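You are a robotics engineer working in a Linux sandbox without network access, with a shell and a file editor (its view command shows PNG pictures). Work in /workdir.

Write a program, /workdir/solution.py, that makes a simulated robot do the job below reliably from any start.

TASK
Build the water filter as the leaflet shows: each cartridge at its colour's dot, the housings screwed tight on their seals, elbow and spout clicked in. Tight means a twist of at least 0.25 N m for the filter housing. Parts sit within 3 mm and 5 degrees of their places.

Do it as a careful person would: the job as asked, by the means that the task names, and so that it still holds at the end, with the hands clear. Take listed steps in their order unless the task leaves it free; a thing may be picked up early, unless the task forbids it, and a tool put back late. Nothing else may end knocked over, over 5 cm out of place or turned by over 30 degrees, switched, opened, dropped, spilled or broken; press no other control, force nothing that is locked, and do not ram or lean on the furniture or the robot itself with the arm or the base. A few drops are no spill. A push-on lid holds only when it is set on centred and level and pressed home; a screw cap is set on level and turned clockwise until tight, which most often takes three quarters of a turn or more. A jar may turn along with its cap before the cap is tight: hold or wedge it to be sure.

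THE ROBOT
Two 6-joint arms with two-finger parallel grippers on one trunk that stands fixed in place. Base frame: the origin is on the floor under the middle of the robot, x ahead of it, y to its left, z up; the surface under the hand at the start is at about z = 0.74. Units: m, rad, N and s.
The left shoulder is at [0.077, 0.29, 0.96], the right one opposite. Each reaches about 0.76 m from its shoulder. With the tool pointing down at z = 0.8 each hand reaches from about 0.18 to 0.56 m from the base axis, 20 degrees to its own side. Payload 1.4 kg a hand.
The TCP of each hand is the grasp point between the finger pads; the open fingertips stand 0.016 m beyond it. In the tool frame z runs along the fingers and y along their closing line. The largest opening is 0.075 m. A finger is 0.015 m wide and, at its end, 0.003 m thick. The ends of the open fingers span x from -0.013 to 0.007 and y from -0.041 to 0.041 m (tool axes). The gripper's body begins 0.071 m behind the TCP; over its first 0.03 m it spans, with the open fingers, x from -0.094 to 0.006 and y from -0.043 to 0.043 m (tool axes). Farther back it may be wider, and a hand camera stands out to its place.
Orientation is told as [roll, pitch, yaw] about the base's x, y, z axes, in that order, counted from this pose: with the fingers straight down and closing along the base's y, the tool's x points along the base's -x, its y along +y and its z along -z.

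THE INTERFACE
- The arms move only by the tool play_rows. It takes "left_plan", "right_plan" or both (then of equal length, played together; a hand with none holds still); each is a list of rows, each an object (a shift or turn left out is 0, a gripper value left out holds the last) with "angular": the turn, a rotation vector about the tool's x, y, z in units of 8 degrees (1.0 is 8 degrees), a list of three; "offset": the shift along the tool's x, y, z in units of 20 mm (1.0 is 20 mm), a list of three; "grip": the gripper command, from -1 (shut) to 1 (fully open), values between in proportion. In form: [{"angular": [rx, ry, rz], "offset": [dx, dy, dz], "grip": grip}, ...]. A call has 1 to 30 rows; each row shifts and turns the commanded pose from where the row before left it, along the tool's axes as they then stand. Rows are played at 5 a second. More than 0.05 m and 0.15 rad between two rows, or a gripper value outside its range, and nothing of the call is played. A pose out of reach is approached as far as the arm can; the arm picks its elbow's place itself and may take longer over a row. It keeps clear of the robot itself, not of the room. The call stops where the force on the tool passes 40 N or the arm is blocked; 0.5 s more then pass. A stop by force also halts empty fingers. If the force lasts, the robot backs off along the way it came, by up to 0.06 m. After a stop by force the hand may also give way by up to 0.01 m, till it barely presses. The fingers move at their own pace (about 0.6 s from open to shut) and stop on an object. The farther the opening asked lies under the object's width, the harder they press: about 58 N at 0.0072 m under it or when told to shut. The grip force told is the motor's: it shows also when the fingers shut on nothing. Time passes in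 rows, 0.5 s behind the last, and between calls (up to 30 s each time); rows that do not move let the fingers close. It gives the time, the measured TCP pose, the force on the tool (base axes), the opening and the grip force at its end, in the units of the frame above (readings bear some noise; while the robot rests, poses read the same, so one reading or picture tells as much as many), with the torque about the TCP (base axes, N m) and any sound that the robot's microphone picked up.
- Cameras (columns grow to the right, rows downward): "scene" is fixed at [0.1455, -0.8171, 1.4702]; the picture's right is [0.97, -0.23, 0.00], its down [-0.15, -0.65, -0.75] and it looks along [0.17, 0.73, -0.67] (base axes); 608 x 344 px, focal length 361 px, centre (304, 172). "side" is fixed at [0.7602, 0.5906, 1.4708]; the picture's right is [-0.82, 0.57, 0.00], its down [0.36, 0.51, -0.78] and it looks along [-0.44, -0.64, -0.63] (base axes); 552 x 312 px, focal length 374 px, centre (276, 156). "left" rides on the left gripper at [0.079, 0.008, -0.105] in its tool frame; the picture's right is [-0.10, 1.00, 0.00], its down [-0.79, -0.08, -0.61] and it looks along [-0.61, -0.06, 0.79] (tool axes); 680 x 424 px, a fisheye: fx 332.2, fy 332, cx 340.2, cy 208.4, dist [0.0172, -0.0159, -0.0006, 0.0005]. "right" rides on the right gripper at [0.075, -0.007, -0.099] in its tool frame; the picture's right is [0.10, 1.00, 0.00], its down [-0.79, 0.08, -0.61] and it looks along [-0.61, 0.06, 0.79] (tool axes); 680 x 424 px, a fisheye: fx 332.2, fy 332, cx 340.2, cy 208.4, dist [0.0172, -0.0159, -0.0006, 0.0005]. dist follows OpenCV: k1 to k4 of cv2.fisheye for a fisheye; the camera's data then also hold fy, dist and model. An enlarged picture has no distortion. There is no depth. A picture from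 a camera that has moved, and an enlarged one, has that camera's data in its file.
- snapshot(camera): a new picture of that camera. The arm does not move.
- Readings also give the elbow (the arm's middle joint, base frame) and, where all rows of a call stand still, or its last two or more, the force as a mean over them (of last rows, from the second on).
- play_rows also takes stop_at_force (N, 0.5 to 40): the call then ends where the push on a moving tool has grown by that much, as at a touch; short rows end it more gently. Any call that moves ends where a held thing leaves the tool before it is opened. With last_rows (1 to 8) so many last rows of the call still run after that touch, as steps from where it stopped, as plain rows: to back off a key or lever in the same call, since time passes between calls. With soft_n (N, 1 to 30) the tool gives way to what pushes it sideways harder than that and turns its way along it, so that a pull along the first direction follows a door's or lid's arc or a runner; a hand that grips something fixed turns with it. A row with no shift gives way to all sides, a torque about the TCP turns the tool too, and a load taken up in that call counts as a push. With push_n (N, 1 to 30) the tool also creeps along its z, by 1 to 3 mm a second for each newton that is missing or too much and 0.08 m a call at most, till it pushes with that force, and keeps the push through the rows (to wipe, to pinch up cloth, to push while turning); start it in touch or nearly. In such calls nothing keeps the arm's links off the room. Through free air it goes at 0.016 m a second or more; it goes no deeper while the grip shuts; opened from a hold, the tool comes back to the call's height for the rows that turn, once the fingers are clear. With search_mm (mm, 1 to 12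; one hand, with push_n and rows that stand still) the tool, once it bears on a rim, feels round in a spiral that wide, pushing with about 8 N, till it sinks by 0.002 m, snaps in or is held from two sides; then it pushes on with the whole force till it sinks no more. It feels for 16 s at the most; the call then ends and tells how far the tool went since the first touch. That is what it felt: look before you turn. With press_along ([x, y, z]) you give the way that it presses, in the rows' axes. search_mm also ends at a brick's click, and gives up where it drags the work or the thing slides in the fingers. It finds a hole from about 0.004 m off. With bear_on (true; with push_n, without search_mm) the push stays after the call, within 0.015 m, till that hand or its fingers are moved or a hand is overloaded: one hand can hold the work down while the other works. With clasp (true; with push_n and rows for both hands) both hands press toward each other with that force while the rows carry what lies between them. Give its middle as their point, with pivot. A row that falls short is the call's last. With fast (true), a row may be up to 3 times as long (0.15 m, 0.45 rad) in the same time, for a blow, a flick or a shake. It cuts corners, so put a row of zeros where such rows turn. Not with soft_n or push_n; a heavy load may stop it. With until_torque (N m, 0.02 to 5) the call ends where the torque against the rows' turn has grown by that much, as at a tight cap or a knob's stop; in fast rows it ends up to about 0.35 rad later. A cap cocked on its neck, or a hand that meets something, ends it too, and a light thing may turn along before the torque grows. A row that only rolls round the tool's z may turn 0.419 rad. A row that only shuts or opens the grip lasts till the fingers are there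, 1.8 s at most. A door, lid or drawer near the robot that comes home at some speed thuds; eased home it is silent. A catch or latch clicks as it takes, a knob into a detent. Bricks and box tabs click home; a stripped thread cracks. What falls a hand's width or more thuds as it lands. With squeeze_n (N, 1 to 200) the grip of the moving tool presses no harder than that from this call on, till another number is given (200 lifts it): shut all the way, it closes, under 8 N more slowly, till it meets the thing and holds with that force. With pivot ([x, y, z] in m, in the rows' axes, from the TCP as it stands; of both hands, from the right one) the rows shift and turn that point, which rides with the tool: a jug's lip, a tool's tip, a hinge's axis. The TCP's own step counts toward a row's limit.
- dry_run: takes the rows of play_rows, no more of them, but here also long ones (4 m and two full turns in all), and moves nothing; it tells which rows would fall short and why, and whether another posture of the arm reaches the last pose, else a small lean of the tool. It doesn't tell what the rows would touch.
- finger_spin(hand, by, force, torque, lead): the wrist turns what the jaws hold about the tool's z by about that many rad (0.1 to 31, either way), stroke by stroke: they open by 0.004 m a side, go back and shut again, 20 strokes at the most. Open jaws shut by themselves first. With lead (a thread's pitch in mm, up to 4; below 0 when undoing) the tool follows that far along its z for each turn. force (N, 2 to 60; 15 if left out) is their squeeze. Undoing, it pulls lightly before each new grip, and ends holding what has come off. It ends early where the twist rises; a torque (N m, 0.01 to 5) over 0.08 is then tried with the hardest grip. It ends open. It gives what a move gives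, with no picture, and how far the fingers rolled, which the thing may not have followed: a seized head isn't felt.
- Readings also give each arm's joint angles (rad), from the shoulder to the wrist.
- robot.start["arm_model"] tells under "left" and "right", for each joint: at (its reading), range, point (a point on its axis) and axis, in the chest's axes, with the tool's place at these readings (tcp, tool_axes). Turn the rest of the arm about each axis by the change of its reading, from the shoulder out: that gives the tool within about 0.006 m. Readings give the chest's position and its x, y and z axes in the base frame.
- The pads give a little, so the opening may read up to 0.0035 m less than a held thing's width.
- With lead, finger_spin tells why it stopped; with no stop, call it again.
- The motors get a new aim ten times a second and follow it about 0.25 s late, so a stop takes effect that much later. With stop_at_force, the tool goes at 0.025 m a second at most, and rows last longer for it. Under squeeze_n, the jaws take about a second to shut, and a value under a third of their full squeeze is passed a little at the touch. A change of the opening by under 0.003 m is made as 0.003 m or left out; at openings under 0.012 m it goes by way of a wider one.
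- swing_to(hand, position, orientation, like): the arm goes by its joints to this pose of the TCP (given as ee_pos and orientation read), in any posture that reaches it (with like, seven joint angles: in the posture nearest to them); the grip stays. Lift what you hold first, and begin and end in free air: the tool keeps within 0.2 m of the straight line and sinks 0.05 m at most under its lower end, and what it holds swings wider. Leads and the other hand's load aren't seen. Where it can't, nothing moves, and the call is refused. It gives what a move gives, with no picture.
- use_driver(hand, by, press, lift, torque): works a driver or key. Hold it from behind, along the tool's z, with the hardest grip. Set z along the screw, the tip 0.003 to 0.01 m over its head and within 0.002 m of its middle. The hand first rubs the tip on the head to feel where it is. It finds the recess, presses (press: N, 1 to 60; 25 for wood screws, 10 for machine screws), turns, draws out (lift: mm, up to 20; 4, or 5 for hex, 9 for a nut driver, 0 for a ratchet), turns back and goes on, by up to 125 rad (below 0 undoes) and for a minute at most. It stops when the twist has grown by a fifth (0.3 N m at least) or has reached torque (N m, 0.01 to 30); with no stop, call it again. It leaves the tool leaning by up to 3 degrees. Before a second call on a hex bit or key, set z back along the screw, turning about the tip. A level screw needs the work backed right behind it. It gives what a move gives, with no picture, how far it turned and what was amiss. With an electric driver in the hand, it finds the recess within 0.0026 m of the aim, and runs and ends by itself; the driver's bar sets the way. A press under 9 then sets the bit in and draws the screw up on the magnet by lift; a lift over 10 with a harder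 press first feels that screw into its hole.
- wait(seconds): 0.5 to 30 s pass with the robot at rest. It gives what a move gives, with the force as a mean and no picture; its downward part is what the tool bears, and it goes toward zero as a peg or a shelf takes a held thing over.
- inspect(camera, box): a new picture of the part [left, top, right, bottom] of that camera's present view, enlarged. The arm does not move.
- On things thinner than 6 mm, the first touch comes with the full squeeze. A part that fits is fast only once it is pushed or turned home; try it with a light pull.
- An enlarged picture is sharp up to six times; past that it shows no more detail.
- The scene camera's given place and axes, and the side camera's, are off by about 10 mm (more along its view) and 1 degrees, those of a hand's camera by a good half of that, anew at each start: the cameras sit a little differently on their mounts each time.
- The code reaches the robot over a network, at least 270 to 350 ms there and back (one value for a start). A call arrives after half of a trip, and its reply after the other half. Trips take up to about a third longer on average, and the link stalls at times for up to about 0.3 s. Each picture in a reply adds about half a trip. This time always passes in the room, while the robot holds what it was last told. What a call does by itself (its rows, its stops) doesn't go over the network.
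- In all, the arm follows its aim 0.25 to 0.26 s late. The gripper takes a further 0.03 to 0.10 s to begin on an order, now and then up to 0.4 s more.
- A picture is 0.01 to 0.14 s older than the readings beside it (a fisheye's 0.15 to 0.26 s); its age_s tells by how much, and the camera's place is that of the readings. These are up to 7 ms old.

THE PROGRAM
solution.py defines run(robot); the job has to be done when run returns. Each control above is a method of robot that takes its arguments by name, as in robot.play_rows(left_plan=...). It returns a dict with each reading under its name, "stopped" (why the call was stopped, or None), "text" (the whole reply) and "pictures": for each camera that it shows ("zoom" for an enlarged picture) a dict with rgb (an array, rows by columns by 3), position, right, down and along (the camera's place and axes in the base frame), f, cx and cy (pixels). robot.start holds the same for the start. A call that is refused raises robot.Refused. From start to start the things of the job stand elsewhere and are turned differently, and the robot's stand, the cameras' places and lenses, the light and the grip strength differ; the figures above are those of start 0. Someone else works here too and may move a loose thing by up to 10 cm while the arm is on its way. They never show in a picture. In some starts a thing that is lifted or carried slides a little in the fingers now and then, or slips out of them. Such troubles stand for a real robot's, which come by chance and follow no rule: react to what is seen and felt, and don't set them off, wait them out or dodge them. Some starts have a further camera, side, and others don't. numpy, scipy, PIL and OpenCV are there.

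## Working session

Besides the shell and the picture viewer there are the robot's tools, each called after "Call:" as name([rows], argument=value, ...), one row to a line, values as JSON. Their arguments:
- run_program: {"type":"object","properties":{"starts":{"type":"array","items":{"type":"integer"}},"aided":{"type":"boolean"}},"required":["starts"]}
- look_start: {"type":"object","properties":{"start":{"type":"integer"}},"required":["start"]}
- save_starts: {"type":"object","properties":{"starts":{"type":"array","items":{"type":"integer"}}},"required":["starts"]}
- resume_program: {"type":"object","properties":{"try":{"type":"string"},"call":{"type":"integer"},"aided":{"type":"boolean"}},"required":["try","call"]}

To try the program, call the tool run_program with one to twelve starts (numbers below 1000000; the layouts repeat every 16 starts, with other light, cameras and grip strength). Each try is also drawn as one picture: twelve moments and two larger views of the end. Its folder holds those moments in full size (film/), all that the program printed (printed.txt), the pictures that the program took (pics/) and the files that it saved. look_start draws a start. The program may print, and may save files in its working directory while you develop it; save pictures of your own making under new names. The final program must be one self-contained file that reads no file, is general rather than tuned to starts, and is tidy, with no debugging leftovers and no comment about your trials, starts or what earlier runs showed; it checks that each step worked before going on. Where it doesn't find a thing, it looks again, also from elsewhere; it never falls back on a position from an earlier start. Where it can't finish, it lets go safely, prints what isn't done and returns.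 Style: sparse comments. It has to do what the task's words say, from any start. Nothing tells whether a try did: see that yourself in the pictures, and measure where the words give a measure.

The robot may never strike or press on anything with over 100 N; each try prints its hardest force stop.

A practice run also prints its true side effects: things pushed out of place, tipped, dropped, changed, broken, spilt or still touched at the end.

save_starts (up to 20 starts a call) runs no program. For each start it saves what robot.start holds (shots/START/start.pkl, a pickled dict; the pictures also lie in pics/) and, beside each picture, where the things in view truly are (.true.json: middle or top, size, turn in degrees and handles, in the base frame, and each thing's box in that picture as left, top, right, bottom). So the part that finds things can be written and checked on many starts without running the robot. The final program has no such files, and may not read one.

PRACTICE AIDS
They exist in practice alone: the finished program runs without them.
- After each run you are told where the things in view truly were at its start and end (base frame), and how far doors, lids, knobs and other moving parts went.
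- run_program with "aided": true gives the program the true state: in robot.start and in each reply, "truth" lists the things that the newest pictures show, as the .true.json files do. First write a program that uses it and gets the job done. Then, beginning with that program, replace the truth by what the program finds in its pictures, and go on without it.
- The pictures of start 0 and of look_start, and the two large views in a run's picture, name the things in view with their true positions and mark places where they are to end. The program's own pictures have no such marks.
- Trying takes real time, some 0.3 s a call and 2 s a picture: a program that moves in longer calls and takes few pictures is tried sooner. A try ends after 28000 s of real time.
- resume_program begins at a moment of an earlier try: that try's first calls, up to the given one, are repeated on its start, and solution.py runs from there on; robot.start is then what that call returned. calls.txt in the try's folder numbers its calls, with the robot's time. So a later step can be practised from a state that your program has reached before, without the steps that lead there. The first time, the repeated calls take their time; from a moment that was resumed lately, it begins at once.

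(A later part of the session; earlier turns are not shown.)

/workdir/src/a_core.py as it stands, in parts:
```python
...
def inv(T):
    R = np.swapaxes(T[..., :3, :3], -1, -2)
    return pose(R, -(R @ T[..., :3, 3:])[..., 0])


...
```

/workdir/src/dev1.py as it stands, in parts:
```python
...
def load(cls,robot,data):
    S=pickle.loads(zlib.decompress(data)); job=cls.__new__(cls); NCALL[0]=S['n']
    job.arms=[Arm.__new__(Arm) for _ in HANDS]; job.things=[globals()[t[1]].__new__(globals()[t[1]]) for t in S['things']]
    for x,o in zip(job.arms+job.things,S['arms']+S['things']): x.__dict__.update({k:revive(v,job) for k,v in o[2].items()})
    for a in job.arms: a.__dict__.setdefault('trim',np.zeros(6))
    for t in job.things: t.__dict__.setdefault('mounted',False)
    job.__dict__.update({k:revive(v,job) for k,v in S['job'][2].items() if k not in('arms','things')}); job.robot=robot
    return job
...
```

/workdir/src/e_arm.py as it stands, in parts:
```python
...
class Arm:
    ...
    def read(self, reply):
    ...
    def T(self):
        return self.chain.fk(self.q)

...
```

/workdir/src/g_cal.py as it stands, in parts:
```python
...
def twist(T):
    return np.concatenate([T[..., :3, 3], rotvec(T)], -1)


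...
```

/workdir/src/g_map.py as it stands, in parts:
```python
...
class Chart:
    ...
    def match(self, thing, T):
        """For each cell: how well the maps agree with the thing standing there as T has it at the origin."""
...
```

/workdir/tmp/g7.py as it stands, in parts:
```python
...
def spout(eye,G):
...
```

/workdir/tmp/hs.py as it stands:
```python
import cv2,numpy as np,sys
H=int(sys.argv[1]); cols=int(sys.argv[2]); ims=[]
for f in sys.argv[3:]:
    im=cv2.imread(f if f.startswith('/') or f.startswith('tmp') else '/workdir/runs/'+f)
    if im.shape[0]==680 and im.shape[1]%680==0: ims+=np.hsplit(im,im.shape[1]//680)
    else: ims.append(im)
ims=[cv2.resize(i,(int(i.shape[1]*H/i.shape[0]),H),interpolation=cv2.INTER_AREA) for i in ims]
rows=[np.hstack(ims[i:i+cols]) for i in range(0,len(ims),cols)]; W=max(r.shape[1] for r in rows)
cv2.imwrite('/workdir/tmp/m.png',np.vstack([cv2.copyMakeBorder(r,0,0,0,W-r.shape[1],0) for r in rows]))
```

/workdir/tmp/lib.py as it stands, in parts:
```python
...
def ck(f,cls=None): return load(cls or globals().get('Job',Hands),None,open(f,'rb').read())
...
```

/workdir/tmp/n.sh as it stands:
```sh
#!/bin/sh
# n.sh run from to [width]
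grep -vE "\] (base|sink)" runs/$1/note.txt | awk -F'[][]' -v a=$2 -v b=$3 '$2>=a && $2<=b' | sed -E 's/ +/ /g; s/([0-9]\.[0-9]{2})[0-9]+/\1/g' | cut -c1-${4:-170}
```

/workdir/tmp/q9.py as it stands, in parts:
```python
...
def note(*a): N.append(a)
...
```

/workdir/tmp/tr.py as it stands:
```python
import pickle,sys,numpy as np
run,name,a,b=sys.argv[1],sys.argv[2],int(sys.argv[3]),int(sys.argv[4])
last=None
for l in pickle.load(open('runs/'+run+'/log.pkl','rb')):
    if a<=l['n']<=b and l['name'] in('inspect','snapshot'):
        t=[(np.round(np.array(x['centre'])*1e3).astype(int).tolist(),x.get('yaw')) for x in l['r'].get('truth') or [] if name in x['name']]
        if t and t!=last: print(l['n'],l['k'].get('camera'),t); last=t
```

Call:
run_program(starts=[69,72,74,79,70,78,66,65,71,80,76,77], aided=true)

```text
start 69: the program ran to its end; ended at 2113 s after 1045 calls; force stops 0; side effects: none; picture: runs/057_start69/film.png
truly, at the start (base frame, m): water filter base middle [0.578, -0.045, 0.77], turned -105.0 degrees; red seal middle [0.326, 0.014, 0.751], turned -94.0 degrees; white filter cartridge middle [0.344, -0.442, 0.789], turned 53.0 degrees; red seal middle [0.319, -0.075, 0.751], turned -94.0 degrees; black filter cartridge middle [0.347, -0.262, 0.789], turned 109.0 degrees; red seal middle [0.312, -0.165, 0.751], turned -94.0 degrees; green filter cartridge middle [0.424, -0.388, 0.789], turned 95.0 degrees; filter housing middle [0.298, 0.197, 0.769], turned -3.0 degrees; filter housing middle [0.515, 0.329, 0.769], turned -39.0 degrees; filter housing middle [0.444, 0.188, 0.769], turned -140.0 degrees; swan-neck spout middle [0.505, -0.299, 0.747], turned -91.0 degrees; blue inlet elbow middle [0.506, -0.441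, 0.748], turned -59.0 degrees; wooden rest middle [0.319, -0.075, 0.744], turned -94.0 degrees
truly, at the end (base frame, m): water filter base middle [0.577, -0.045, 0.77], turned -105.0 degrees; red seal middle [0.608, 0.042, 0.772], turned -175.0 degrees; white filter cartridge middle [0.608, 0.042, 0.835], turned 48.0 degrees; red seal middle [0.561, -0.135, 0.772], turned 12.0 degrees; black filter cartridge middle [0.585, -0.047, 0.835], turned 144.0 degrees; red seal middle [0.585, -0.047, 0.772], turned -166.0 degrees; green filter cartridge middle [0.561, -0.136, 0.835], turned 31.0 degrees; filter housing middle [0.608, 0.042, 0.832], turned 178.0 degrees; filter housing middle [0.584, -0.047, 0.832], turned 169.0 degrees; filter housing middle [0.561, -0.136, 0.832], turned -93.0 degrees; swan-neck spout middle [0.535, -0.235, 0.865], turned -104.0 degrees; blue inlet elbow middle [0.626, 0.108, 0.794], turned -105.0 degrees

start 72: the program ran to its end; ended at 1845 s after 851 calls; force stops 0; side effects: none; picture: runs/057_start72/film.png
truly, at the start (base frame, m): water filter base middle [0.538, 0.059, 0.77], turned -73.0 degrees; red seal middle [0.333, 0.038, 0.751], turned -74.0 degrees; white filter cartridge middle [0.456, -0.365, 0.789], turned -100.0 degrees; red seal middle [0.358, -0.048, 0.751], turned -74.0 degrees; black filter cartridge middle [0.353, -0.226, 0.789], turned 46.0 degrees; red seal middle [0.383, -0.135, 0.751], turned -74.0 degrees; green filter cartridge middle [0.444, -0.514, 0.789], turned -36.0 degrees; filter housing middle [0.321, 0.224, 0.769], turned -16.0 degrees; filter housing middle [0.425, 0.418, 0.769], turned 4.0 degrees; filter housing middle [0.592, 0.315, 0.769], turned 166.0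 degrees; swan-neck spout middle [0.67, -0.296, 0.747], turned -75.0 degrees; blue inlet elbow middle [0.518, -0.31, 0.748], turned -101.0 degrees; wooden rest middle [0.358, -0.048, 0.744], turned -74.0 degrees
truly, at the end (base frame, m): water filter base middle [0.538, 0.06, 0.77], turned -73.0 degrees; red seal middle [0.519, 0.149, 0.772], turned -41.0 degrees; white filter cartridge middle [0.518, 0.15, 0.835], turned 17.0 degrees; red seal middle [0.545, 0.061, 0.772], turned 150.0 degrees; black filter cartridge middle [0.545, 0.062, 0.835], turned 131.0 degrees; red seal middle [0.571, -0.026, 0.772], turned -93.0 degrees; green filter cartridge middle [0.572, -0.026, 0.835], turned -52.0 degrees; filter housing middle [0.545, 0.062, 0.832], turned -170.0 degrees; filter housing middle [0.572, -0.026, 0.832], turned 169.0 degrees; filter housing middle [0.519, 0.15, 0.832], turned 76.0 degrees; swan-neck spout middle [0.601, -0.124, 0.865], turned -74.0 degrees; blue inlet elbow middle [0.499, 0.215, 0.794], turned -73.0 degrees

start 74: the program ran to its end; ended at 1831 s after 873 calls; force stops 0; side effects: none; picture: runs/057_start74/film.png
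truly, at the start (base frame, m): water filter base middle [0.6, 0.033, 0.77], turned 104.0 degrees; red seal middle [0.425, 0.133, 0.751], turned -98.0 degrees; white filter cartridge middle [0.36, -0.175, 0.789], turned -40.0 degrees; red seal middle [0.413, 0.044, 0.751], turned -98.0 degrees; black filter cartridge middle [0.434, -0.124, 0.789], turned -94.0 degrees; red seal middle [0.4, -0.045, 0.751], turned -98.0 degrees; green filter cartridge middle [0.375, -0.255, 0.789], turned -136.0 degrees; filter housing middle [0.356, 0.268, 0.769], turned 50.0 degrees; filter housing middle [0.405, 0.452, 0.769], turned -85.0 degrees; filter housing middle [0.535, 0.345, 0.769], turned 101.0 degrees; swan-neck spout middle [0.594, -0.247, 0.747], turned -89.0 degrees; blue inlet elbow middle [0.457, -0.315, 0.748], turned -74.0 degrees; wooden rest middle [0.413, 0.044, 0.744], turned -98.0 degrees
truly, at the end (base frame, m): water filter base middle [0.598, 0.032, 0.77], turned 103.0 degrees; red seal middle [0.57, 0.119, 0.772], turned -60.0 degrees; white filter cartridge middle [0.611, -0.059, 0.835], turned 40.0 degrees; red seal middle [0.612, -0.06, 0.772], turned -40.0 degrees; black filter cartridge middle [0.59, 0.03, 0.835], turned -22.0 degrees; red seal middle [0.59, 0.03, 0.772], turned -141.0 degrees; green filter cartridge middle [0.569, 0.12, 0.835], turned -64.0 degrees; filter housing middle [0.612, -0.059, 0.832], turned 175.0 degrees; filter housing middle [0.591, 0.03, 0.832], turned 173.0 degrees; filter housing middle [0.57, 0.12, 0.832], turned -164.0 degrees; swan-neck spout middle [0.546, 0.219, 0.865], turned 103.0 degrees; blue inlet elbow middle [0.627, -0.125, 0.794], turned 103.0 degrees

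start 79: the program ran to its end; ended at 2476 s after 745 calls; force stops 0; side effects: none; picture: runs/057_start79/film.png
truly, at the start (base frame, m): water filter base middle [0.4, -0.083, 0.77], turned -84.0 degrees; red seal middle [0.259, -0.009, 0.751], turned -84.0 degrees; white filter cartridge middle [0.287, -0.365, 0.789], turned 178.0 degrees; red seal middle [0.269, -0.098, 0.751], turned -84.0 degrees; black filter cartridge middle [0.233, -0.334, 0.789], turned -83.0 degrees; red seal middle [0.278, -0.188, 0.751], turned -84.0 degrees; green filter cartridge middle [0.373, -0.548, 0.789], turned 16.0 degrees; filter housing middle [0.265, 0.242, 0.769], turned 25.0 degrees; filter housing middle [0.424, 0.341, 0.769], turned -106.0 degrees; filter housing middle [0.45, 0.195, 0.769], turned 16.0 degrees; swan-neck spout middle [0.561, -0.361, 0.747], turned -93.0 degrees; blue inlet elbow middle [0.487, -0.46, 0.748], turned -86.0 degrees; wooden rest middle [0.269, -0.098, 0.744], turned -84.0 degrees; leaflet middle [0.67, 0.016, 0.873], turned -88.0 degrees
truly, at the end (base frame, m): water filter base middle [0.4, -0.083, 0.77], turned -84.0 degrees; red seal middle [0.259, -0.009, 0.751], turned -84.0 degrees; white filter cartridge middle [0.287, -0.365, 0.789], turned 178.0 degrees; red seal middle [0.269, -0.098, 0.751], turned -84.0 degrees; black filter cartridge middle [0.233, -0.334, 0.789], turned -83.0 degrees; red seal middle [0.278, -0.188, 0.751], turned -84.0 degrees; green filter cartridge middle [0.373, -0.548, 0.789], turned 16.0 degrees; filter housing middle [0.265, 0.242, 0.769], turned 25.0 degrees; filter housing middle [0.424, 0.341, 0.769], turned -106.0 degrees; filter housing middle [0.45, 0.195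, 0.769], turned 16.0 degrees; swan-neck spout middle [0.561, -0.361, 0.747], turned -93.0 degrees; blue inlet elbow middle [0.487, -0.46, 0.748], turned -86.0 degrees
EXC

start 70: the program ran to its end; ended at 1599 s after 772 calls; force stops 0; side effects: none; picture: runs/057_start70/film.png
truly, at the start (base frame, m): water filter base middle [0.511, 0.074, 0.77], turned -82.0 degrees; red seal middle [0.383, 0.145, 0.751], turned -100.0 degrees; white filter cartridge middle [0.418, -0.188, 0.789], turned -137.0 degrees; red seal middle [0.368, 0.056, 0.751], turned -100.0 degrees; black filter cartridge middle [0.328, -0.134, 0.789], turned -133.0 degrees; red seal middle [0.353, -0.033, 0.751], turned -100.0 degrees; green filter cartridge middle [0.396, -0.277, 0.789], turned 11.0 degrees; filter housing middle [0.33, 0.276, 0.769], turned -31.0 degrees; filter housing middle [0.528, 0.512, 0.769], turned -101.0 degrees; filter housing middle [0.58, 0.372, 0.769], turned -162.0 degrees; swan-neck spout middle [0.583, -0.199, 0.747], turned -97.0 degrees; blue inlet elbow middle [0.589, -0.302, 0.748], turned -116.0 degrees; wooden rest middle [0.368, 0.056, 0.744], turned -100.0 degrees
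truly, at the end (base frame, m): water filter base middle [0.511, 0.075, 0.77], turned -82.0 degrees; red seal middle [0.506, 0.166, 0.772], turned -44.0 degrees; white filter cartridge middle [0.507, 0.166, 0.835], turned -149.0 degrees; red seal middle [0.519, 0.075, 0.772], turned -33.0 degrees; black filter cartridge middle [0.52, 0.076, 0.835], turned -25.0 degrees; red seal middle [0.533, -0.015, 0.772], turned -113.0 degrees; green filter cartridge middle [0.533, -0.015, 0.835], turned 58.0 degrees; filter housing middle [0.532, -0.015, 0.832], turned -178.0 degrees; filter housing middle [0.519, 0.076, 0.832], turned -152.0 degrees; filter housing middle [0.506, 0.167, 0.832], turned 91.0 degrees; swan-neck spout middle [0.546, -0.116, 0.865], turned -82.0 degrees; blue inlet elbow middle [0.496, 0.234, 0.794], turned -81.0 degrees

start 78: the program ran to its end; ended at 1749 s after 786 calls; force stops 0; side effects: none; picture: runs/057_start78/film.png
truly, at the start (base frame, m): water filter base middle [0.469, -0.017, 0.77], turned 119.0 degrees; red seal middle [0.25, 0.01, 0.751], turned -92.0 degrees; white filter cartridge middle [0.318, -0.269, 0.789], turned -72.0 degrees; red seal middle [0.246, -0.08, 0.751], turned -92.0 degrees; black filter cartridge middle [0.245, -0.259, 0.789], turned 75.0 degrees; red seal middle [0.243, -0.17, 0.751], turned -92.0 degrees; green filter cartridge middle [0.486, -0.511, 0.789], turned -166.0 degrees; filter housing middle [0.276, 0.254, 0.769], turned 163.0 degrees; filter housing middle [0.411, 0.375, 0.769], turned -164.0 degrees; filter housing middle [0.506, 0.237, 0.769], turned -35.0 degrees; swan-neck spout middle [0.506, -0.319, 0.747], turned -88.0 degrees; blue inlet elbow middle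 [0.312, -0.363, 0.748], turned -83.0 degrees; wooden rest middle [0.246, -0.08, 0.744], turned -92.0 degrees; leaflet middle [0.737, -0.054, 0.873], turned -87.0 degrees
truly, at the end (base frame, m): water filter base middle [0.47, -0.017, 0.77], turned 118.0 degrees; red seal middle [0.42, 0.06, 0.772], turned -51.0 degrees; white filter cartridge middle [0.507, -0.101, 0.835], turned 4.0 degrees; red seal middle [0.507, -0.101, 0.772], turned 15.0 degrees; black filter cartridge middle [0.463, -0.02, 0.835], turned 173.0 degrees; red seal middle [0.463, -0.02, 0.772], turned -125.0 degrees; green filter cartridge middle [0.42, 0.06, 0.835], turned -178.0 degrees; filter housing middle [0.507, -0.101, 0.832], turned 93.0 degrees; filter housing middle [0.419, 0.06, 0.832], turned -139.0 degrees; filter housing middle [0.463, -0.021, 0.832], turned 171.0 degrees; swan-neck spout middle [0.372, 0.151, 0.865], turned 116.0 degrees; blue inlet elbow middle [0.539, -0.161, 0.794], turned 119.0 degrees

start 66: the program ran to its end; ended at 1510 s after 684 calls; force stops 0; side effects: none; picture: runs/057_start66/film.png
truly, at the start (base frame, m): water filter base middle [0.49, -0.016, 0.77], turned -90.0 degrees; red seal middle [0.259, -0.004, 0.751], turned -95.0 degrees; white filter cartridge middle [0.249, -0.478, 0.789], turned 151.0 degrees; red seal middle [0.252, -0.094, 0.751], turned -95.0 degrees; black filter cartridge middle [0.237, -0.276, 0.789], turned 157.0 degrees; red seal middle [0.245, -0.183, 0.751], turned -95.0 degrees; green filter cartridge middle [0.391, -0.497, 0.789], turned -150.0 degrees; filter housing middle [0.199, 0.168, 0.769], turned 90.0 degrees; filter housing middle [0.233, 0.315, 0.798], turned -80.0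 degrees; filter housing middle [0.343, 0.156, 0.769], turned -180.0 degrees; swan-neck spout middle [0.477, -0.286, 0.747], turned -89.0 degrees; blue inlet elbow middle [0.444, -0.38, 0.748], turned -62.0 degrees; wooden rest middle [0.252, -0.094, 0.744], turned -95.0 degrees
truly, at the end (base frame, m): water filter base middle [0.49, -0.016, 0.77], turned -90.0 degrees; red seal middle [0.499, 0.076, 0.772], turned -38.0 degrees; white filter cartridge middle [0.499, 0.077, 0.835], turned -50.0 degrees; red seal middle [0.499, -0.015, 0.772], turned -146.0 degrees; black filter cartridge middle [0.499, -0.016, 0.835], turned -174.0 degrees; red seal middle [0.499, -0.107, 0.772], turned -147.0 degrees; green filter cartridge middle [0.499, -0.107, 0.835], turned 9.0 degrees; filter housing middle [0.498, -0.108, 0.832], turned 143.0 degrees; filter housing middle [0.498, -0.016, 0.832], turned -176.0 degrees; filter housing middle [0.498, 0.076, 0.832], turned -176.0 degrees; swan-neck spout middle [0.5, -0.21, 0.865], turned -89.0 degrees; blue inlet elbow middle [0.498, 0.144, 0.794], turned -89.0 degrees

start 65: the program ran to its end; ended at 1724 s after 734 calls; force stops 0; side effects: none; picture: runs/057_start65/film.png
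truly, at the start (base frame, m): water filter base middle [0.469, 0.025, 0.77], turned 131.0 degrees; red seal middle [0.258, 0.098, 0.751], turned -91.0 degrees; white filter cartridge middle [0.223, -0.382, 0.789], turned 133.0 degrees; red seal middle [0.256, 0.008, 0.751], turned -91.0 degrees; black filter cartridge middle [0.316, -0.201, 0.789], turned 120.0 degrees; red seal middle [0.255, -0.082, 0.751], turned -91.0 degrees; green filter cartridge middle [0.31, -0.397, 0.789], turned -3.0 degrees; filter housing middle [0.241, 0.23, 0.769], turned -35.0 degrees; filter housing middle [0.273, 0.408, 0.769], turned 39.0 degrees; filter housing middle [0.485, 0.29, 0.769], turned 146.0 degrees; swan-neck spout middle [0.493, -0.259, 0.747], turned -86.0 degrees; blue inlet elbow middle [0.407, -0.403, 0.748], turned -104.0 degrees; wooden rest middle [0.256, 0.008, 0.744], turned -91.0 degrees
truly, at the end (base frame, m): water filter base middle [0.468, 0.026, 0.77], turned 131.0 degrees; red seal middle [0.402, 0.09, 0.772], turned -43.0 degrees; white filter cartridge middle [0.521, -0.05, 0.835], turned 4.0 degrees; red seal middle [0.523, -0.049, 0.772], turned 29.0 degrees; black filter cartridge middle [0.462, 0.02, 0.835], turned -150.0 degrees; red seal middle [0.463, 0.021, 0.772], turned -139.0 degrees; green filter cartridge middle [0.402, 0.09, 0.835], turned 86.0 degrees; filter housing middle [0.522, -0.049, 0.832], turned -147.0 degrees; filter housing middle [0.462, 0.02, 0.832], turned 109.0 degrees; filter housing middle [0.402, 0.09, 0.832], turned 64.0 degrees; swan-neck spout middle [0.34, 0.171, 0.865], turned 123.0 degrees; blue inlet elbow middle [0.566, -0.101, 0.794], turned 131.0 degrees
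The spout has snapped in, but it does not point straight outward.

start 71: the program ran to its end; ended at 1471 s after 659 calls; force stops 0; side effects: none; picture: runs/057_start71/film.png
truly, at the start (base frame, m): water filter base middle [0.427, -0.038, 0.77], turned -88.0 degrees; red seal middle [0.316, 0.05, 0.751], turned -90.0 degrees; white filter cartridge middle [0.295, -0.341, 0.789], turned -26.0 degrees; red seal middle [0.317, -0.04, 0.751], turned -90.0 degrees; black filter cartridge middle [0.278, -0.258, 0.789], turned -157.0 degrees; red seal middle [0.318, -0.13, 0.751], turned -90.0 degrees; green filter cartridge middle [0.289, -0.489, 0.789], turned 156.0 degrees; filter housing middle [0.285, 0.245, 0.769], turned 138.0 degrees; filter housing middle [0.345, 0.356, 0.769], turned 2.0 degrees; filter housing middle [0.48, 0.213, 0.769], turned -139.0 degrees; swan-neck spout middle [0.468, -0.314, 0.747], turned -84.0 degrees; blue inlet elbow middle [0.555, -0.424, 0.748], turned -56.0 degrees; wooden rest middle [0.317, -0.04, 0.744], turned -90.0 degrees
truly, at the end (base frame, m): water filter base middle [0.427, -0.037, 0.77], turned -88.0 degrees; red seal middle [0.433, 0.054, 0.772], turned -54.0 degrees; white filter cartridge middle [0.432, 0.054, 0.835], turned 55.0 degrees; red seal middle [0.438, -0.128, 0.772], turned -118.0 degrees; black filter cartridge middle [0.434, -0.037, 0.835], turned -144.0 degrees; red seal middle [0.434, -0.036, 0.772], turned -120.0 degrees; green filter cartridge middle [0.437, -0.129, 0.835], turned -151.0 degrees; filter housing middle [0.435, -0.037, 0.832], turned 151.0 degrees; filter housing middle [0.437, -0.129, 0.832], turned 164.0 degrees; filter housing middle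 [0.432, 0.055, 0.832], turned 75.0 degrees; swan-neck spout middle [0.44, -0.231, 0.865], turned -89.0 degrees; blue inlet elbow middle [0.43, 0.123, 0.794], turned -88.0 degrees

start 80: the program ran to its end; ended at 1912 s after 905 calls; force stops 0; side effects: none; picture: runs/057_start80/film.png
truly, at the start (base frame, m): water filter base middle [0.56, 0.073, 0.77], turned -94.0 degrees; red seal middle [0.22, 0.035, 0.751], turned -86.0 degrees; white filter cartridge middle [0.27, -0.461, 0.789], turned 1.0 degrees; red seal middle [0.227, -0.054, 0.751], turned -86.0 degrees; black filter cartridge middle [0.313, -0.314, 0.789], turned 12.0 degrees; red seal middle [0.234, -0.144, 0.751], turned -86.0 degrees; green filter cartridge middle [0.337, -0.447, 0.789], turned 48.0 degrees; filter housing middle [0.292, 0.15, 0.769], turned -91.0 degrees; filter housing middle [0.327, 0.36, 0.769], turned 28.0 degrees; filter housing middle [0.426, 0.126, 0.769], turned 106.0 degrees; swan-neck spout middle [0.487, -0.237, 0.747], turned -93.0 degrees; blue inlet elbow middle [0.434, -0.491, 0.748], turned -124.0 degrees; wooden rest middle [0.227, -0.054, 0.744], turned -86.0 degrees
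truly, at the end (base frame, m): water filter base middle [0.56, 0.073, 0.77], turned -94.0 degrees; red seal middle [0.569, 0.072, 0.772], turned -16.0 degrees; white filter cartridge middle [0.576, 0.165, 0.835], turned 76.0 degrees; red seal middle [0.576, 0.164, 0.772], turned 164.0 degrees; black filter cartridge middle [0.569, 0.073, 0.835], turned 87.0 degrees; red seal middle [0.561, -0.019, 0.772], turned -159.0 degrees; green filter cartridge middle [0.562, -0.019, 0.835], turned 174.0 degrees; filter housing middle [0.568, 0.073, 0.832], turned -24.0 degrees; filter housing middle [0.561, -0.019, 0.832], turned 167.0 degrees; filter housing middle [0.575, 0.165, 0.832], turned 83.0 degrees; swan-neck spout middle [0.554, -0.121, 0.865], turned -93.0 degrees; blue inlet elbow middle [0.58, 0.232, 0.794], turned -94.0 degrees

start 76: the program ran to its end; ended at 1783 s after 847 calls; force stops 0; side effects: none; picture: runs/057_start76/film.png
truly, at the start (base frame, m): water filter base middle [0.557, -0.085, 0.77], turned 122.0 degrees; red seal middle [0.323, 0.006, 0.751], turned -92.0 degrees; white filter cartridge middle [0.362, -0.434, 0.789], turned 83.0 degrees; red seal middle [0.32, -0.084, 0.751], turned -92.0 degrees; black filter cartridge middle [0.407, -0.348, 0.789], turned -158.0 degrees; red seal middle [0.317, -0.174, 0.751], turned -92.0 degrees; green filter cartridge middle [0.442, -0.523, 0.789], turned 98.0 degrees; filter housing middle [0.328, 0.12, 0.769], turned -38.0 degrees; filter housing middle [0.553, 0.259, 0.769], turned -19.0 degrees; filter housing middle [0.483, 0.152, 0.769], turned 8.0 degrees; swan-neck spout middle [0.593, -0.335, 0.747], turned -91.0 degrees; blue inlet elbow middle [0.667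, -0.424, 0.748], turned -78.0 degrees; wooden rest middle [0.32, -0.084, 0.744], turned -92.0 degrees
truly, at the end (base frame, m): water filter base middle [0.558, -0.085, 0.77], turned 122.0 degrees; red seal middle [0.551, -0.089, 0.772], turned -106.0 degrees; white filter cartridge middle [0.6, -0.167, 0.835], turned 44.0 degrees; red seal middle [0.503, -0.011, 0.772], turned 20.0 degrees; black filter cartridge middle [0.551, -0.089, 0.835], turned -37.0 degrees; red seal middle [0.6, -0.166, 0.772], turned 179.0 degrees; green filter cartridge middle [0.502, -0.011, 0.835], turned 78.0 degrees; filter housing middle [0.6, -0.167, 0.832], turned -157.0 degrees; filter housing middle [0.502, -0.011, 0.832], turned -31.0 degrees; filter housing middle [0.551, -0.089, 0.832], turned -176.0 degrees; swan-neck spout middle [0.449, 0.076, 0.865], turned 121.0 degrees; blue inlet elbow middle [0.636, -0.225, 0.794], turned 122.0 degrees

start 77: the program ran to its end; ended at 1679 s after 768 calls; force stops 0; side effects: none; picture: runs/057_start77/film.png
truly, at the start (base frame, m): water filter base middle [0.478, -0.017, 0.77], turned -108.0 degrees; red seal middle [0.288, 0.068, 0.751], turned -86.0 degrees; white filter cartridge middle [0.313, -0.195, 0.789], turned 117.0 degrees; red seal middle [0.295, -0.022, 0.751], turned -86.0 degrees; black filter cartridge middle [0.263, -0.275, 0.789], turned -1.0 degrees; red seal middle [0.302, -0.112, 0.751], turned -86.0 degrees; green filter cartridge middle [0.435, -0.508, 0.789], turned 172.0 degrees; filter housing middle [0.289, 0.207, 0.769], turned -152.0 degrees; filter housing middle [0.38, 0.387, 0.769], turned 148.0 degrees; filter housing middle [0.583, 0.237, 0.769], turned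 169.0 degrees; swan-neck spout middle [0.506, -0.289, 0.747], turned -89.0 degrees; blue inlet elbow middle [0.522, -0.425, 0.748], turned -89.0 degrees; wooden rest middle [0.295, -0.022, 0.744], turned -86.0 degrees
truly, at the end (base frame, m): water filter base middle [0.478, -0.017, 0.77], turned -108.0 degrees; red seal middle [0.513, 0.068, 0.772], turned -51.0 degrees; white filter cartridge middle [0.513, 0.069, 0.835], turned -142.0 degrees; red seal middle [0.458, -0.107, 0.772], turned -7.0 degrees; black filter cartridge middle [0.485, -0.019, 0.835], turned 11.0 degrees; red seal middle [0.486, -0.019, 0.772], turned -134.0 degrees; green filter cartridge middle [0.457, -0.106, 0.835], turned -41.0 degrees; filter housing middle [0.457, -0.107, 0.832], turned -175.0 degrees; filter housing middle [0.485, -0.019, 0.832], turned 155.0 degrees; filter housing middle [0.513, 0.069, 0.832], turned -4.0 degrees; swan-neck spout middle [0.427, -0.204, 0.865], turned -107.0 degrees; blue inlet elbow middle [0.534, 0.133, 0.794], turned -108.0 degrees
```

```bash
cd /workdir; grep -E "TROUBLE|STOPPED|short" runs/057_start*/note.txt | cut -c15-150; sh tmp/n.sh 057_start79 0 140 130 | head -50
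```

```text
65/note.txt:[360] STOPPED stopped in row 7 (left hand): the torque grew by the amount asked; the commanded pose is now the measured one
65/note.txt:[572] STOPPED stopped in row 7 (left hand): the torque grew by the amount asked; the commanded pose is now the measured one
66/note.txt:[353] short 0.0
66/note.txt:[436] STOPPED stopped in row 7 (left hand): the torque grew by the amount asked; the commanded pose is now the measured one
66/note.txt:[529] STOPPED stopped in row 5 (right hand): the torque grew by the amount asked; the commanded pose is now the measured one
66/note.txt:[645] STOPPED stopped in row 20 (left hand): the arm was blocked; the commanded pose is now the measured one
66/note.txt:[651] TROUBLE plug_in Trouble('the spout did not snap in') 
69/note.txt:[128] TROUBLE fit_seal Lost('the seal is not where it was') 
69/note.txt:[128] TROUBLE fit_seal Trouble('no way was found to pass the seal to the other hand') 
69/note.txt:[128] TROUBLE fit_seal Trouble('no way was found to pass the seal to the other hand') 
69/note.txt:[541] STOPPED stopped in row 7 (right hand): the torque grew by the amount asked; the commanded pose is now the measured one
69/note.txt:[733] STOPPED stopped in row 6 (left hand): the torque grew by the amount asked; the commanded pose is now the measured one
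69/note.txt:[876] STOPPED stopped in row 5 (right hand): the torque grew by the amount asked; the commanded pose is now the measured one
69/note.txt:[1006] TROUBLE plug_in Trouble('the spout did not snap in') 
70/note.txt:[361] STOPPED stopped in row 7 (left hand): the torque grew by the amount asked; the commanded pose is now the measured one
70/note.txt:[451] STOPPED stopped in row 6 (left hand): the torque grew by the amount asked; the commanded pose is now the measured one
70/note.txt:[738] TROUBLE plug_in Trouble('the spout did not snap in') 
71/note.txt:[317] STOPPED stopped in row 4 (right hand): the torque grew by the amount asked; the commanded pose is now the measured one
71/note.txt:[405] STOPPED stopped in row 6 (left hand): the torque grew by the amount asked; the commanded pose is now the measured one
71/note.txt:[499] STOPPED stopped in row 6 (right hand): the torque grew by the amount asked; the commanded pose is now the measured one
71/note.txt:[631] TROUBLE plug_in Trouble('the spout did not snap in') 
72/note.txt:[388] STOPPED stopped in row 6 (left hand): the torque grew by the amount asked; the commanded pose is now the measured one
72/note.txt:[633] STOPPED stopped in row 5 (right hand): the torque grew by the amount asked; the commanded pose is now the measured one
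72/note.txt:[773] TROUBLE plug_in Trouble('the spout did not snap in') 
72/note.txt:[797] TROUBLE plug_in Trouble('the spout did not snap in') 
72/note.txt:[822] TROUBLE plug_in Trouble('the spout did not snap in') 
74/note.txt:[236] TROUBLE fit_cartridge Short('the left arm fell short') 
74/note.txt:[416] STOPPED stopped in row 5 (left hand): the torque grew by the amount asked; the commanded pose is now the measured one
76/note.txt:[65] TROUBLE fit_seal Trouble('no way was found to pass the seal to the other hand') 
76/note.txt:[65] TROUBLE fit_seal Trouble('no way was found to pass the seal to the other hand') 
76/note.txt:[65] TROUBLE fit_seal Trouble('no way was found to pass the seal to the other hand') 
76/note.txt:[142] TROUBLE fit_seal Trouble('the seal is not seen in the fingers') 
76/note.txt:[392] STOPPED stopped in row 6 (right hand): the torque grew by the amount asked; the commanded pose is now the measured one
76/note.txt:[534] STOPPED stopped in row 7 (right hand): the torque grew by the amount asked; the commanded pose is now the measured one
76/note.txt:[549] TROUBLE fit_housing Lost('the housing is not where it was') 
76/note.txt:[694] STOPPED stopped in row 6 (right hand): the torque grew by the amount asked; the commanded pose is now the measured one
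77/note.txt:[376] STOPPED stopped in row 4 (right hand): the torque grew by the amount asked; the commanded pose is now the measured one
77/note.txt:[405] TROUBLE fit_housing Trouble('the housing is not seen in the fingers') 
77/note.txt:[411] TROUBLE fit_housing Trouble('the housing is not seen in the fingers') 
77/note.txt:[417] TROUBLE fit_housing Trouble('the housing is not seen in the fingers') 
77/note.txt:[626] STOPPED stopped in row 5 (right hand): the torque grew by the amount asked; the commanded pose is now the measured one
78/note.txt:[335] STOPPED stopped in row 6 (right hand): the torque grew by the amount asked; the commanded pose is now the measured one
78/note.txt:[437] STOPPED stopped in row 6 (right hand): the torque grew by the amount asked; the commanded pose is now the measured one
78/note.txt:[532] STOPPED stopped in row 7 (left hand): the torque grew by the amount asked; the commanded pose is now the measured one
78/note.txt:[662] TROUBLE plug_in Trouble('the spout did not go down on its seat') 
78/note.txt:[688] TROUBLE plug_in Trouble('the spout did not go down on its seat') 
78/note.txt:[711] TROUBLE plug_in Trouble('the spout did not go down on its seat') 
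79/note.txt:[122] TROUBLE survey Trouble('not found: housing') 
79/note.txt:[228] TROUBLE survey Trouble('not found: housing') 
79/note.txt:[336] TROUBLE survey Trouble('not found: housing') 
79/note.txt:[429] TROUBLE survey Trouble('not found: housing') 
79/note.txt:[544] TROUBLE survey Trouble('not found: housing') 
79/note.txt:[647] TROUBLE survey Trouble('not found: housing') 
79/note.txt:[742] TROUBLE survey Trouble('not found: housing') 
80/note.txt:[309] TROUBLE fit_housing Trouble('the housing is not seen in the fingers') 
80/note.txt:[317] TROUBLE fit_housing Trouble('the housing is not seen in the fingers') 
80/note.txt:[325] TROUBLE fit_housing Trouble('the housing is not seen in the fingers') 
80/note.txt:[479] STOPPED stopped in row 3 (left hand): the torque grew by the amount asked; the commanded pose is now the measured one
80/note.txt:[616] STOPPED stopped in row 4 (left hand): the torque grew by the amount asked; the commanded pose is now the measured one
80/note.txt:[755] STOPPED stopped in row 7 (right hand): the torque grew by the amount asked; the commanded pose is now the measured one
80/note.txt:[873] TROUBLE plug_in Trouble('the spout did not snap in') 
[48] found leaflet 0.67 [0.57 0.00 0.74 ]
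[48] found cartridge 0.92 [ 0.35 -0.55 0.74 ]
[48] found cartridge 0.79 [ 0.27 -0.36 0.74 ]
[48] found cartridge 0.94 [ 0.22 -0.33 0.74 ]
[48] found seal 1.0 [ 0.26 -0.10 0.74 ]
[48] found seal 0.99 [ 0.25 -0.01 0.74 ]
[48] found seal 1.0 [ 0.27 -0.19 0.74 ]
[48] found elbow 0.89 [ 0.45 -0.47 0.74 ]
[48] found housing 0.79 [0.39 0.17 0.76]
[48] found housing 0.67 [0.21 0.21 0.76]
[52] close housing 0.33 [ 0.60 -0.06 0.76]
[57] close housing 0.32 [ 0.22 -0.22 0.76]
[57] found spout 0.78 [ 0.45 -0.32 0.74]
[57] close wooden rest 1 [ 0.26 -0.10 0.74 ]
[57] missing ['housing']
[78] missing ['housing']
[99] missing ['housing']
[122] missing ['housing']
[122] TROUBLE survey Trouble('not found: housing') 
 c.persist=lambda step,*parts: None if (parts[0].done if parts else c.dots is not None) else persist(step,*parts)
```

```bash
cd /workdir && sh tmp/n.sh 057_start65 700 740 150; python tmp/tr.py 057_start65 spout 690 740; cat > tmp/p2.py <<'E'
import glob,re,sys,pickle
for d in sorted(glob.glob('runs/'+sys.argv[1]+'_start*')):
    out=[]; L=pickle.load(open(d+'/log.pkl','rb')); lines=open(d+'/note.txt').read().splitlines()
    for l in lines:
        m=re.match(r'\[(\d+)\] (strength|snap) ([\d.]+)',l)
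        if m and m[2]=='strength': out.append(f'| {m[1]} S{float(m[3]):.0f}:')
        elif m: out.append(f'{float(m[3]):.0f}')
        elif 'SOUND' in l and 'snap' in l: out.append('*')
    print(d[-2:],' '.join(out))
E
python tmp/p2.py 057
```

```text
[706] left 1.2
[706] CHECKPOINT
[706] strength 21.48 32
[709] gauge first 0.47 128
[709] gauge spout 0.47 128 [-0.37 0.71 -0.98 18.49 -6.90 3.73] [ 0.36 -0.25 -0.51 0.38 -0.04 0.25 1.13 1.15 0.26]
[710] snap 10 [ 0. 0. -1.] [ -1.56 2.43 0.77 -0.97 -0.66 -15.09] [ 2.2 -2. 12.6]
[711] snap 12 [ 0. 0. -1.] [ -0.11 1.44 -1.07 -14.16 -13.80 -10.88] [-2.8 2.2 11.1]
[715] gauge first 0.34 141
[715] gauge spout 0.61 157 [ 2.64 0.18 0.10 -83.64 -23.11 104.73] [-0.90 1.35 0.47 0.03 -0.65 0.47 0.85 -2.76 0.97]
[716] snap 14 [ 0. 0. -1.] [-0.11 -1.39 -1.66 -7.16 -3.91 2.26] [ 2.1 -4.2 11.5]
[717] snap 16 [ 0. 0. -1.] [-0.52 -0.31 -3.12 3.19 -2.75 -2.94] [ 1.8 -1.2 16.7]
[721] gauge first 0.51 125
[721] gauge spout 0.51 125 [ 0.36 -0.14 -2.01 -3.45 -15.95 10.26] [ 0.23 -0.45 -1.23 0.35 1.33 0.38 1.58 -1.28 1.38]
[722] SOUND heard: snap ['stopped', 'text', 'time_s', 'chest position', 'chest axes', 'heard', 'truth', 'pictures']
[722] snap 18 [ 0. 0. -1.] [ 0.84 -1.43 -4.70 -9.59 -9.23 -9.50] [-1.7 2.8 14.9]
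[728] on base spout [0.42, 0.44, 0.54, 0.35, 0.41, 0.39] 178 [ 152.03 8.11 29.90 4.39 10.32 -142.21]
[729] DONE spout [('swan-neck spou', [193.4, 1.5, 125.0], 123.0, [0.09, 0.01, 0.18])]
[729] CHECKPOINT
691 right [([343, 173, 883], 126.0)]
693 left [([339, 168, 891], 126.0)]
697 left [([341, 170, 890], 124.0)]
707 left [([340, 171, 866], 124.0)]
712 left [([340, 171, 866], 123.0)]
721 right [([340, 172, 866], 123.0)]
726 left [([340, 171, 865], 123.0)]
65 | 645 S15: 10 * 12 | 706 S21: 10 12 14 16 * 18
66 | 588 S23: * 10 | 640 S8: 10 | 663 S20: 10 12 14 * 16
69 | 936 S12: * 10 | 989 S8: 10 11 11 11 | 1021 S15: 10 12 * 14
70 | 655 S25: * 10 | 720 S9: 10 11 11 11 | 748 S11: 10 12 14 14 * 14
71 | 556 S24: * 10 | 614 S8: 10 11 11 11 | 643 S38: 10 * 12
72 | 694 S20: 10 * 12 | 755 S8: 10 10 10 10 | 787 S15: 10 | 813 S15: 10 | 835 S14: 10 * 12
74 | 797 S12: 10 * 12 | 858 S10: 10 * 12
76 | 770 S12: * 10 | 821 S18: 10 12 14 16 * 18
77 | 687 S23: * 10 | 748 S9: 10 12 13 * 13
78 | 606 S25: 10 * 12 | 762 S16: 10 12 14 16 * 18
79 
80 | 808 S15: 10 * 12 | 851 S9: 10 12 13 13 13 | 884 S14: 10 12 * 14
```

```bash
cd /workdir && sh tmp/n.sh 057_start65 655 706 150; ls runs/057_start65/f6[6-9]*.jpg runs/057_start65/f7*.jpg | tr '\n' ' '; python tmp/hs.py 480 2 057_start65/f697_gauge.jpg 057_start65/f709_gauge.jpg 057_start65/f715_gauge.jpg 057_start65/f721_gauge.jpg
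```

```text
[656] on base elbow [0.79, 0.79, 0.79, 0.79, 0.42, 0.41] 104 [ -152.04 8.08 30.57 0.71 0.85 -3133.06]
[657] DONE elbow [('blue inlet elb', [-160.1, 9.4, 54.0], 131.0, [0.03, 0.01, 0.04])]
[657] CHECKPOINT
[660] pick spout right 0.58 [0.18 0.85 0. ]
[666] seize [-0.24 0.94 -1.35 -1.06 -2.96 -0.30] 0.01 0.01
[668] gauge spout 0.77 79 [ 1.57 -0.23 0.21 -6.21 -13.44 -0.19] [ 0. 0. 0. -0. -0. -0. -0. -0. -0.]
[668] hand over spout right
[672] gauge spout 0.82 80 [-0.08 0.15 0.14 4.19 4.44 -1.49 ] [ 0. 0. 0. 0. 0. -0. 0. 0. -0.]
[675] gauge first 0.59 188
[675] gauge spout 0.59 188 [ 0.68 -0.57 -2.47 -45.53 -15.40 2.80 ] [ 0. 0. 0. 0.68 0.81 0.62 -3.14 1.27 -0.05]
[679] seize [-0.59 0.08 0.50 -2.94 2.77 -2.66 ] 0.01 0.01
[682] gauge first 0.47 94
[682] gauge spout 0.47 94 [ 1.64 0.67 3.43 32.13 40.87 -33.86] [ 0. 0. 0. 0. 0. -0. -0. -0. 0.]
[684] gauge first 0.43 228
[684] gauge spout 0.53 215 [-12.41 0.99 -7.89 9.00 26.35 34.31] [ 0. 0. 0. -0.56 -0.37 -1.48 0.27 -0.07 0.28]
[691] gauge first 0.5 114
[691] gauge spout 0.62 97 [ 1.61 -1.31 7.78 10.88 -2.21 8.41] [ 0.33 0.09 1.30 0.03 0.04 -1.03 0.38 -0.19 -1.14 ]
[695] gauge first 0.49 99
[695] gauge spout 0.49 99 [ -0.80 0.69 -1.61 -5.87 -16.76 -38.19] [-0.14 -0.04 0.72 0.10 0.54 0.51 0.44 0.57 -0.00]
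[699] gauge spout 0.64 92 [-0.25 -0.31 0.11 -8.48 -8.33 -7.46] [ 0.82 0.59 0.20 -0.67 0.11 0.03 0.23 -0.22 0.81]
[706] left 1.2
[706] CHECKPOINT
[706] strength 21.48 32
runs/057_start65/f668_gauge.jpg runs/057_start65/f672_gauge.jpg runs/057_start65/f675_gauge.jpg runs/057_start65/f682_gauge.jpg runs/057_start65/f684_gauge.jpg runs/057_start65/f691_gauge.jpg runs/057_start65/f695_gauge.jpg runs/057_start65/f699_gauge.jpg runs/057_start65/f709_gauge.jpg runs/057_start65/f715_gauge.jpg runs/057_start65/f721_gauge.jpg runs/057_start65/f728_onbase.jpg [ WARN:0@0.016] global loadsave.cpp:275 findDecoder imread_('/workdir/runs/057_start65/f697_gauge.jpg'): can't open/read file: check file path/integrity
Traceback (most recent call last):
  File "/workdir/tmp/hs.py", line 5, in <module>
    if im.shape[0]==680 and im.shape[1]%680==0: ims+=np.hsplit(im,im.shape[1]//680)
       ^^^^^^^^
AttributeError: 'NoneType' object has no attribute 'shape'
```

```bash
cd /workdir && python tmp/hs.py 450 4 057_start65/f675_gauge.jpg 057_start65/f684_gauge.jpg 057_start65/f709_gauge.jpg 057_start65/f715_gauge.jpg
```

```text
(no output)
```

View /workdir/tmp/m.png

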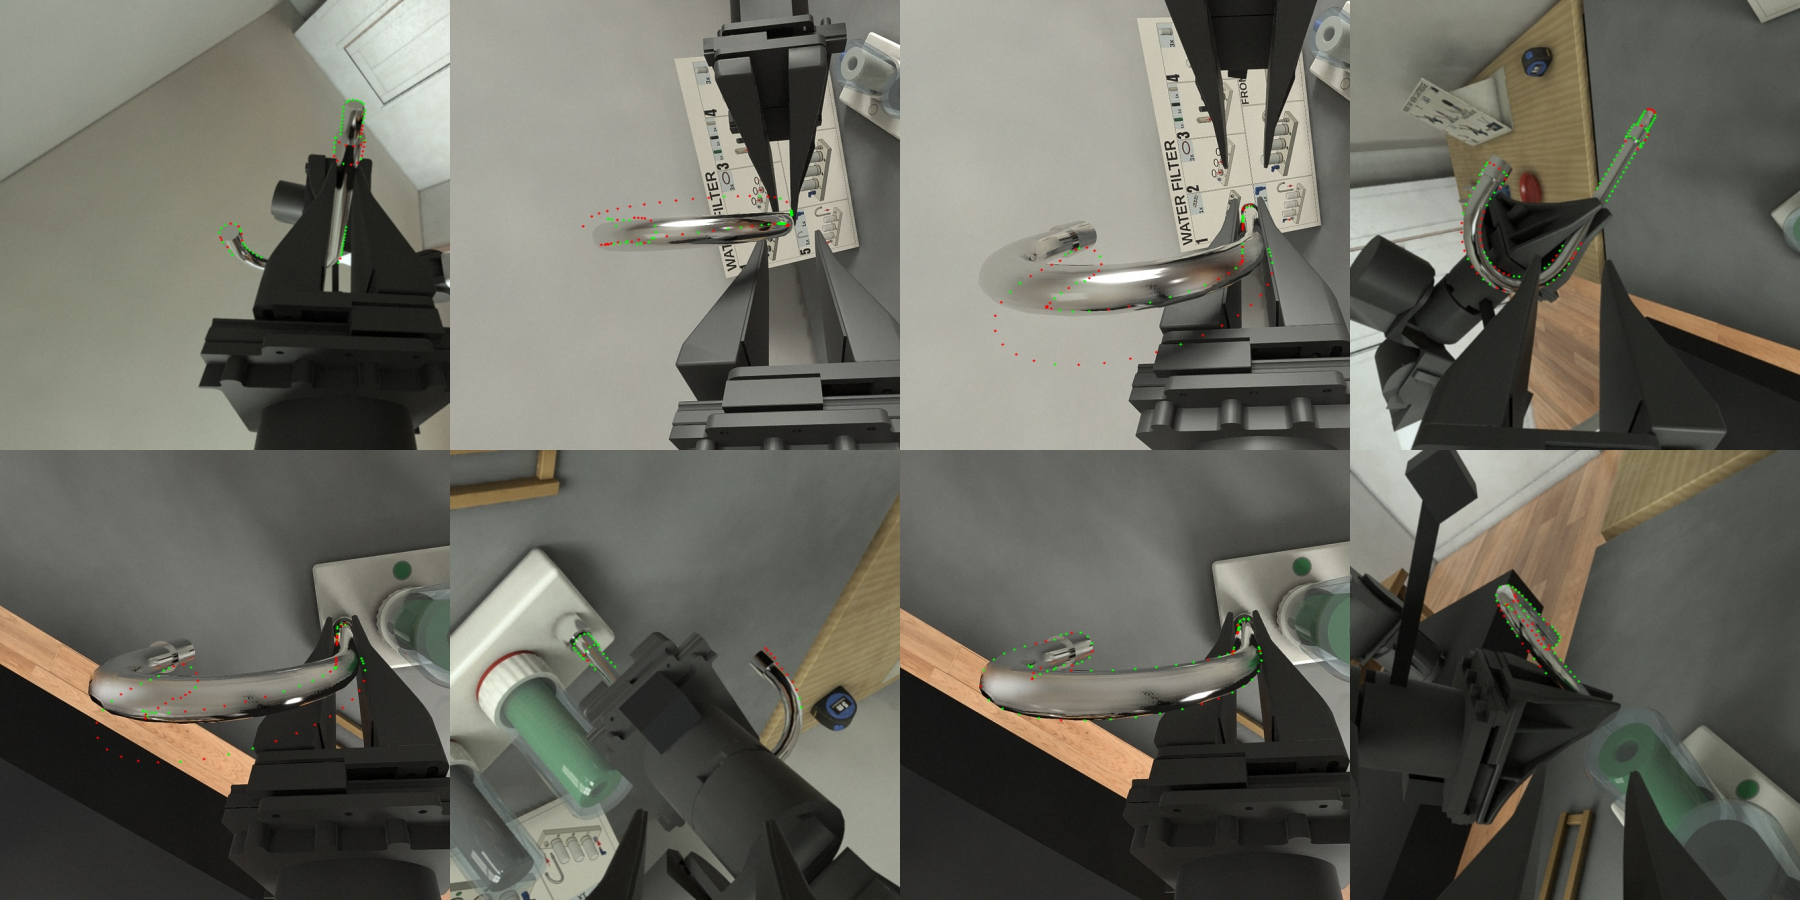

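```bash
cd /workdir && python tmp/hs.py 400 4 057_start65/f721_gauge.jpg 057_start65/f699_gauge.jpg; python - <<'E'
exec(open('/workdir/tmp/lib.py').read())
c=ck('runs/057_start65/ck0706.pkl'); S=c.base.T@c.spout.seat
print(c.left.grasp)
for l in pickle.load(open('runs/057_start65/log.pkl','rb')):
    if 704<=l['n']<=724 and 'T' in l and l['arm']=='left': print(l['n'],twist(inv(S)@l['T']@inv(c.left.grasp))*1e3,l['r']['left_gripper_width'],l['r']['left_grasp_force'],l['r']['left_moment'])
E
```

```text
[[-0.0371 -0.9986 -0.0369  0.0008]
 [-0.8829  0.0501 -0.4669 -0.0069]
 [ 0.4681  0.0153 -0.8835  0.1093]
 [ 0.      0.      0.      1.    ]]
704 [ 0.4942 -0.4043  2.2299 -1.5963 -0.6044 -2.9948] 0.011 37.3 [-0.02, 0.1, -0.02]
705 [ 0.6101 -0.3149  1.6628 -4.1263 -1.2679 -3.0693] 0.011 37.7 [0.03, 0.26, 0.0]
706 [-0.0632 -0.1807  1.1986 -7.4846 -1.4765 -7.5743] 0.011 37.8 [0.07, -0.01, 0.06]
710 [ -2.5568   0.628    0.056   -6.8992  17.796  -20.8771] 0.011 38.3 [0.03, 0.27, -0.02]
711 [ -1.0939  -0.3788  -1.79   -20.096    4.6122 -16.8292] 0.011 37.5 [0.04, -0.2, 0.02]
716 [ -0.1514  -1.898   -3.7231 -34.6238  -8.4293 129.2554] 0.011 37.4 [0.18, 0.02, 0.01]
717 [ -0.5696  -0.7971  -5.1988 -24.2171  -7.8571 124.0292] 0.011 37.7 [-0.02, 0.2, -0.01]
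722 [  0.799   -5.0912  -8.7075 -53.3231 -11.5682 126.9649] 0.011 38.0 [0.0, -0.19, -0.02]
723 [  0.4356  -7.1001  -7.589  -63.8012  -8.5829 124.5441] 0.011 37.1 [0.08, 0.08, 0.01]
```

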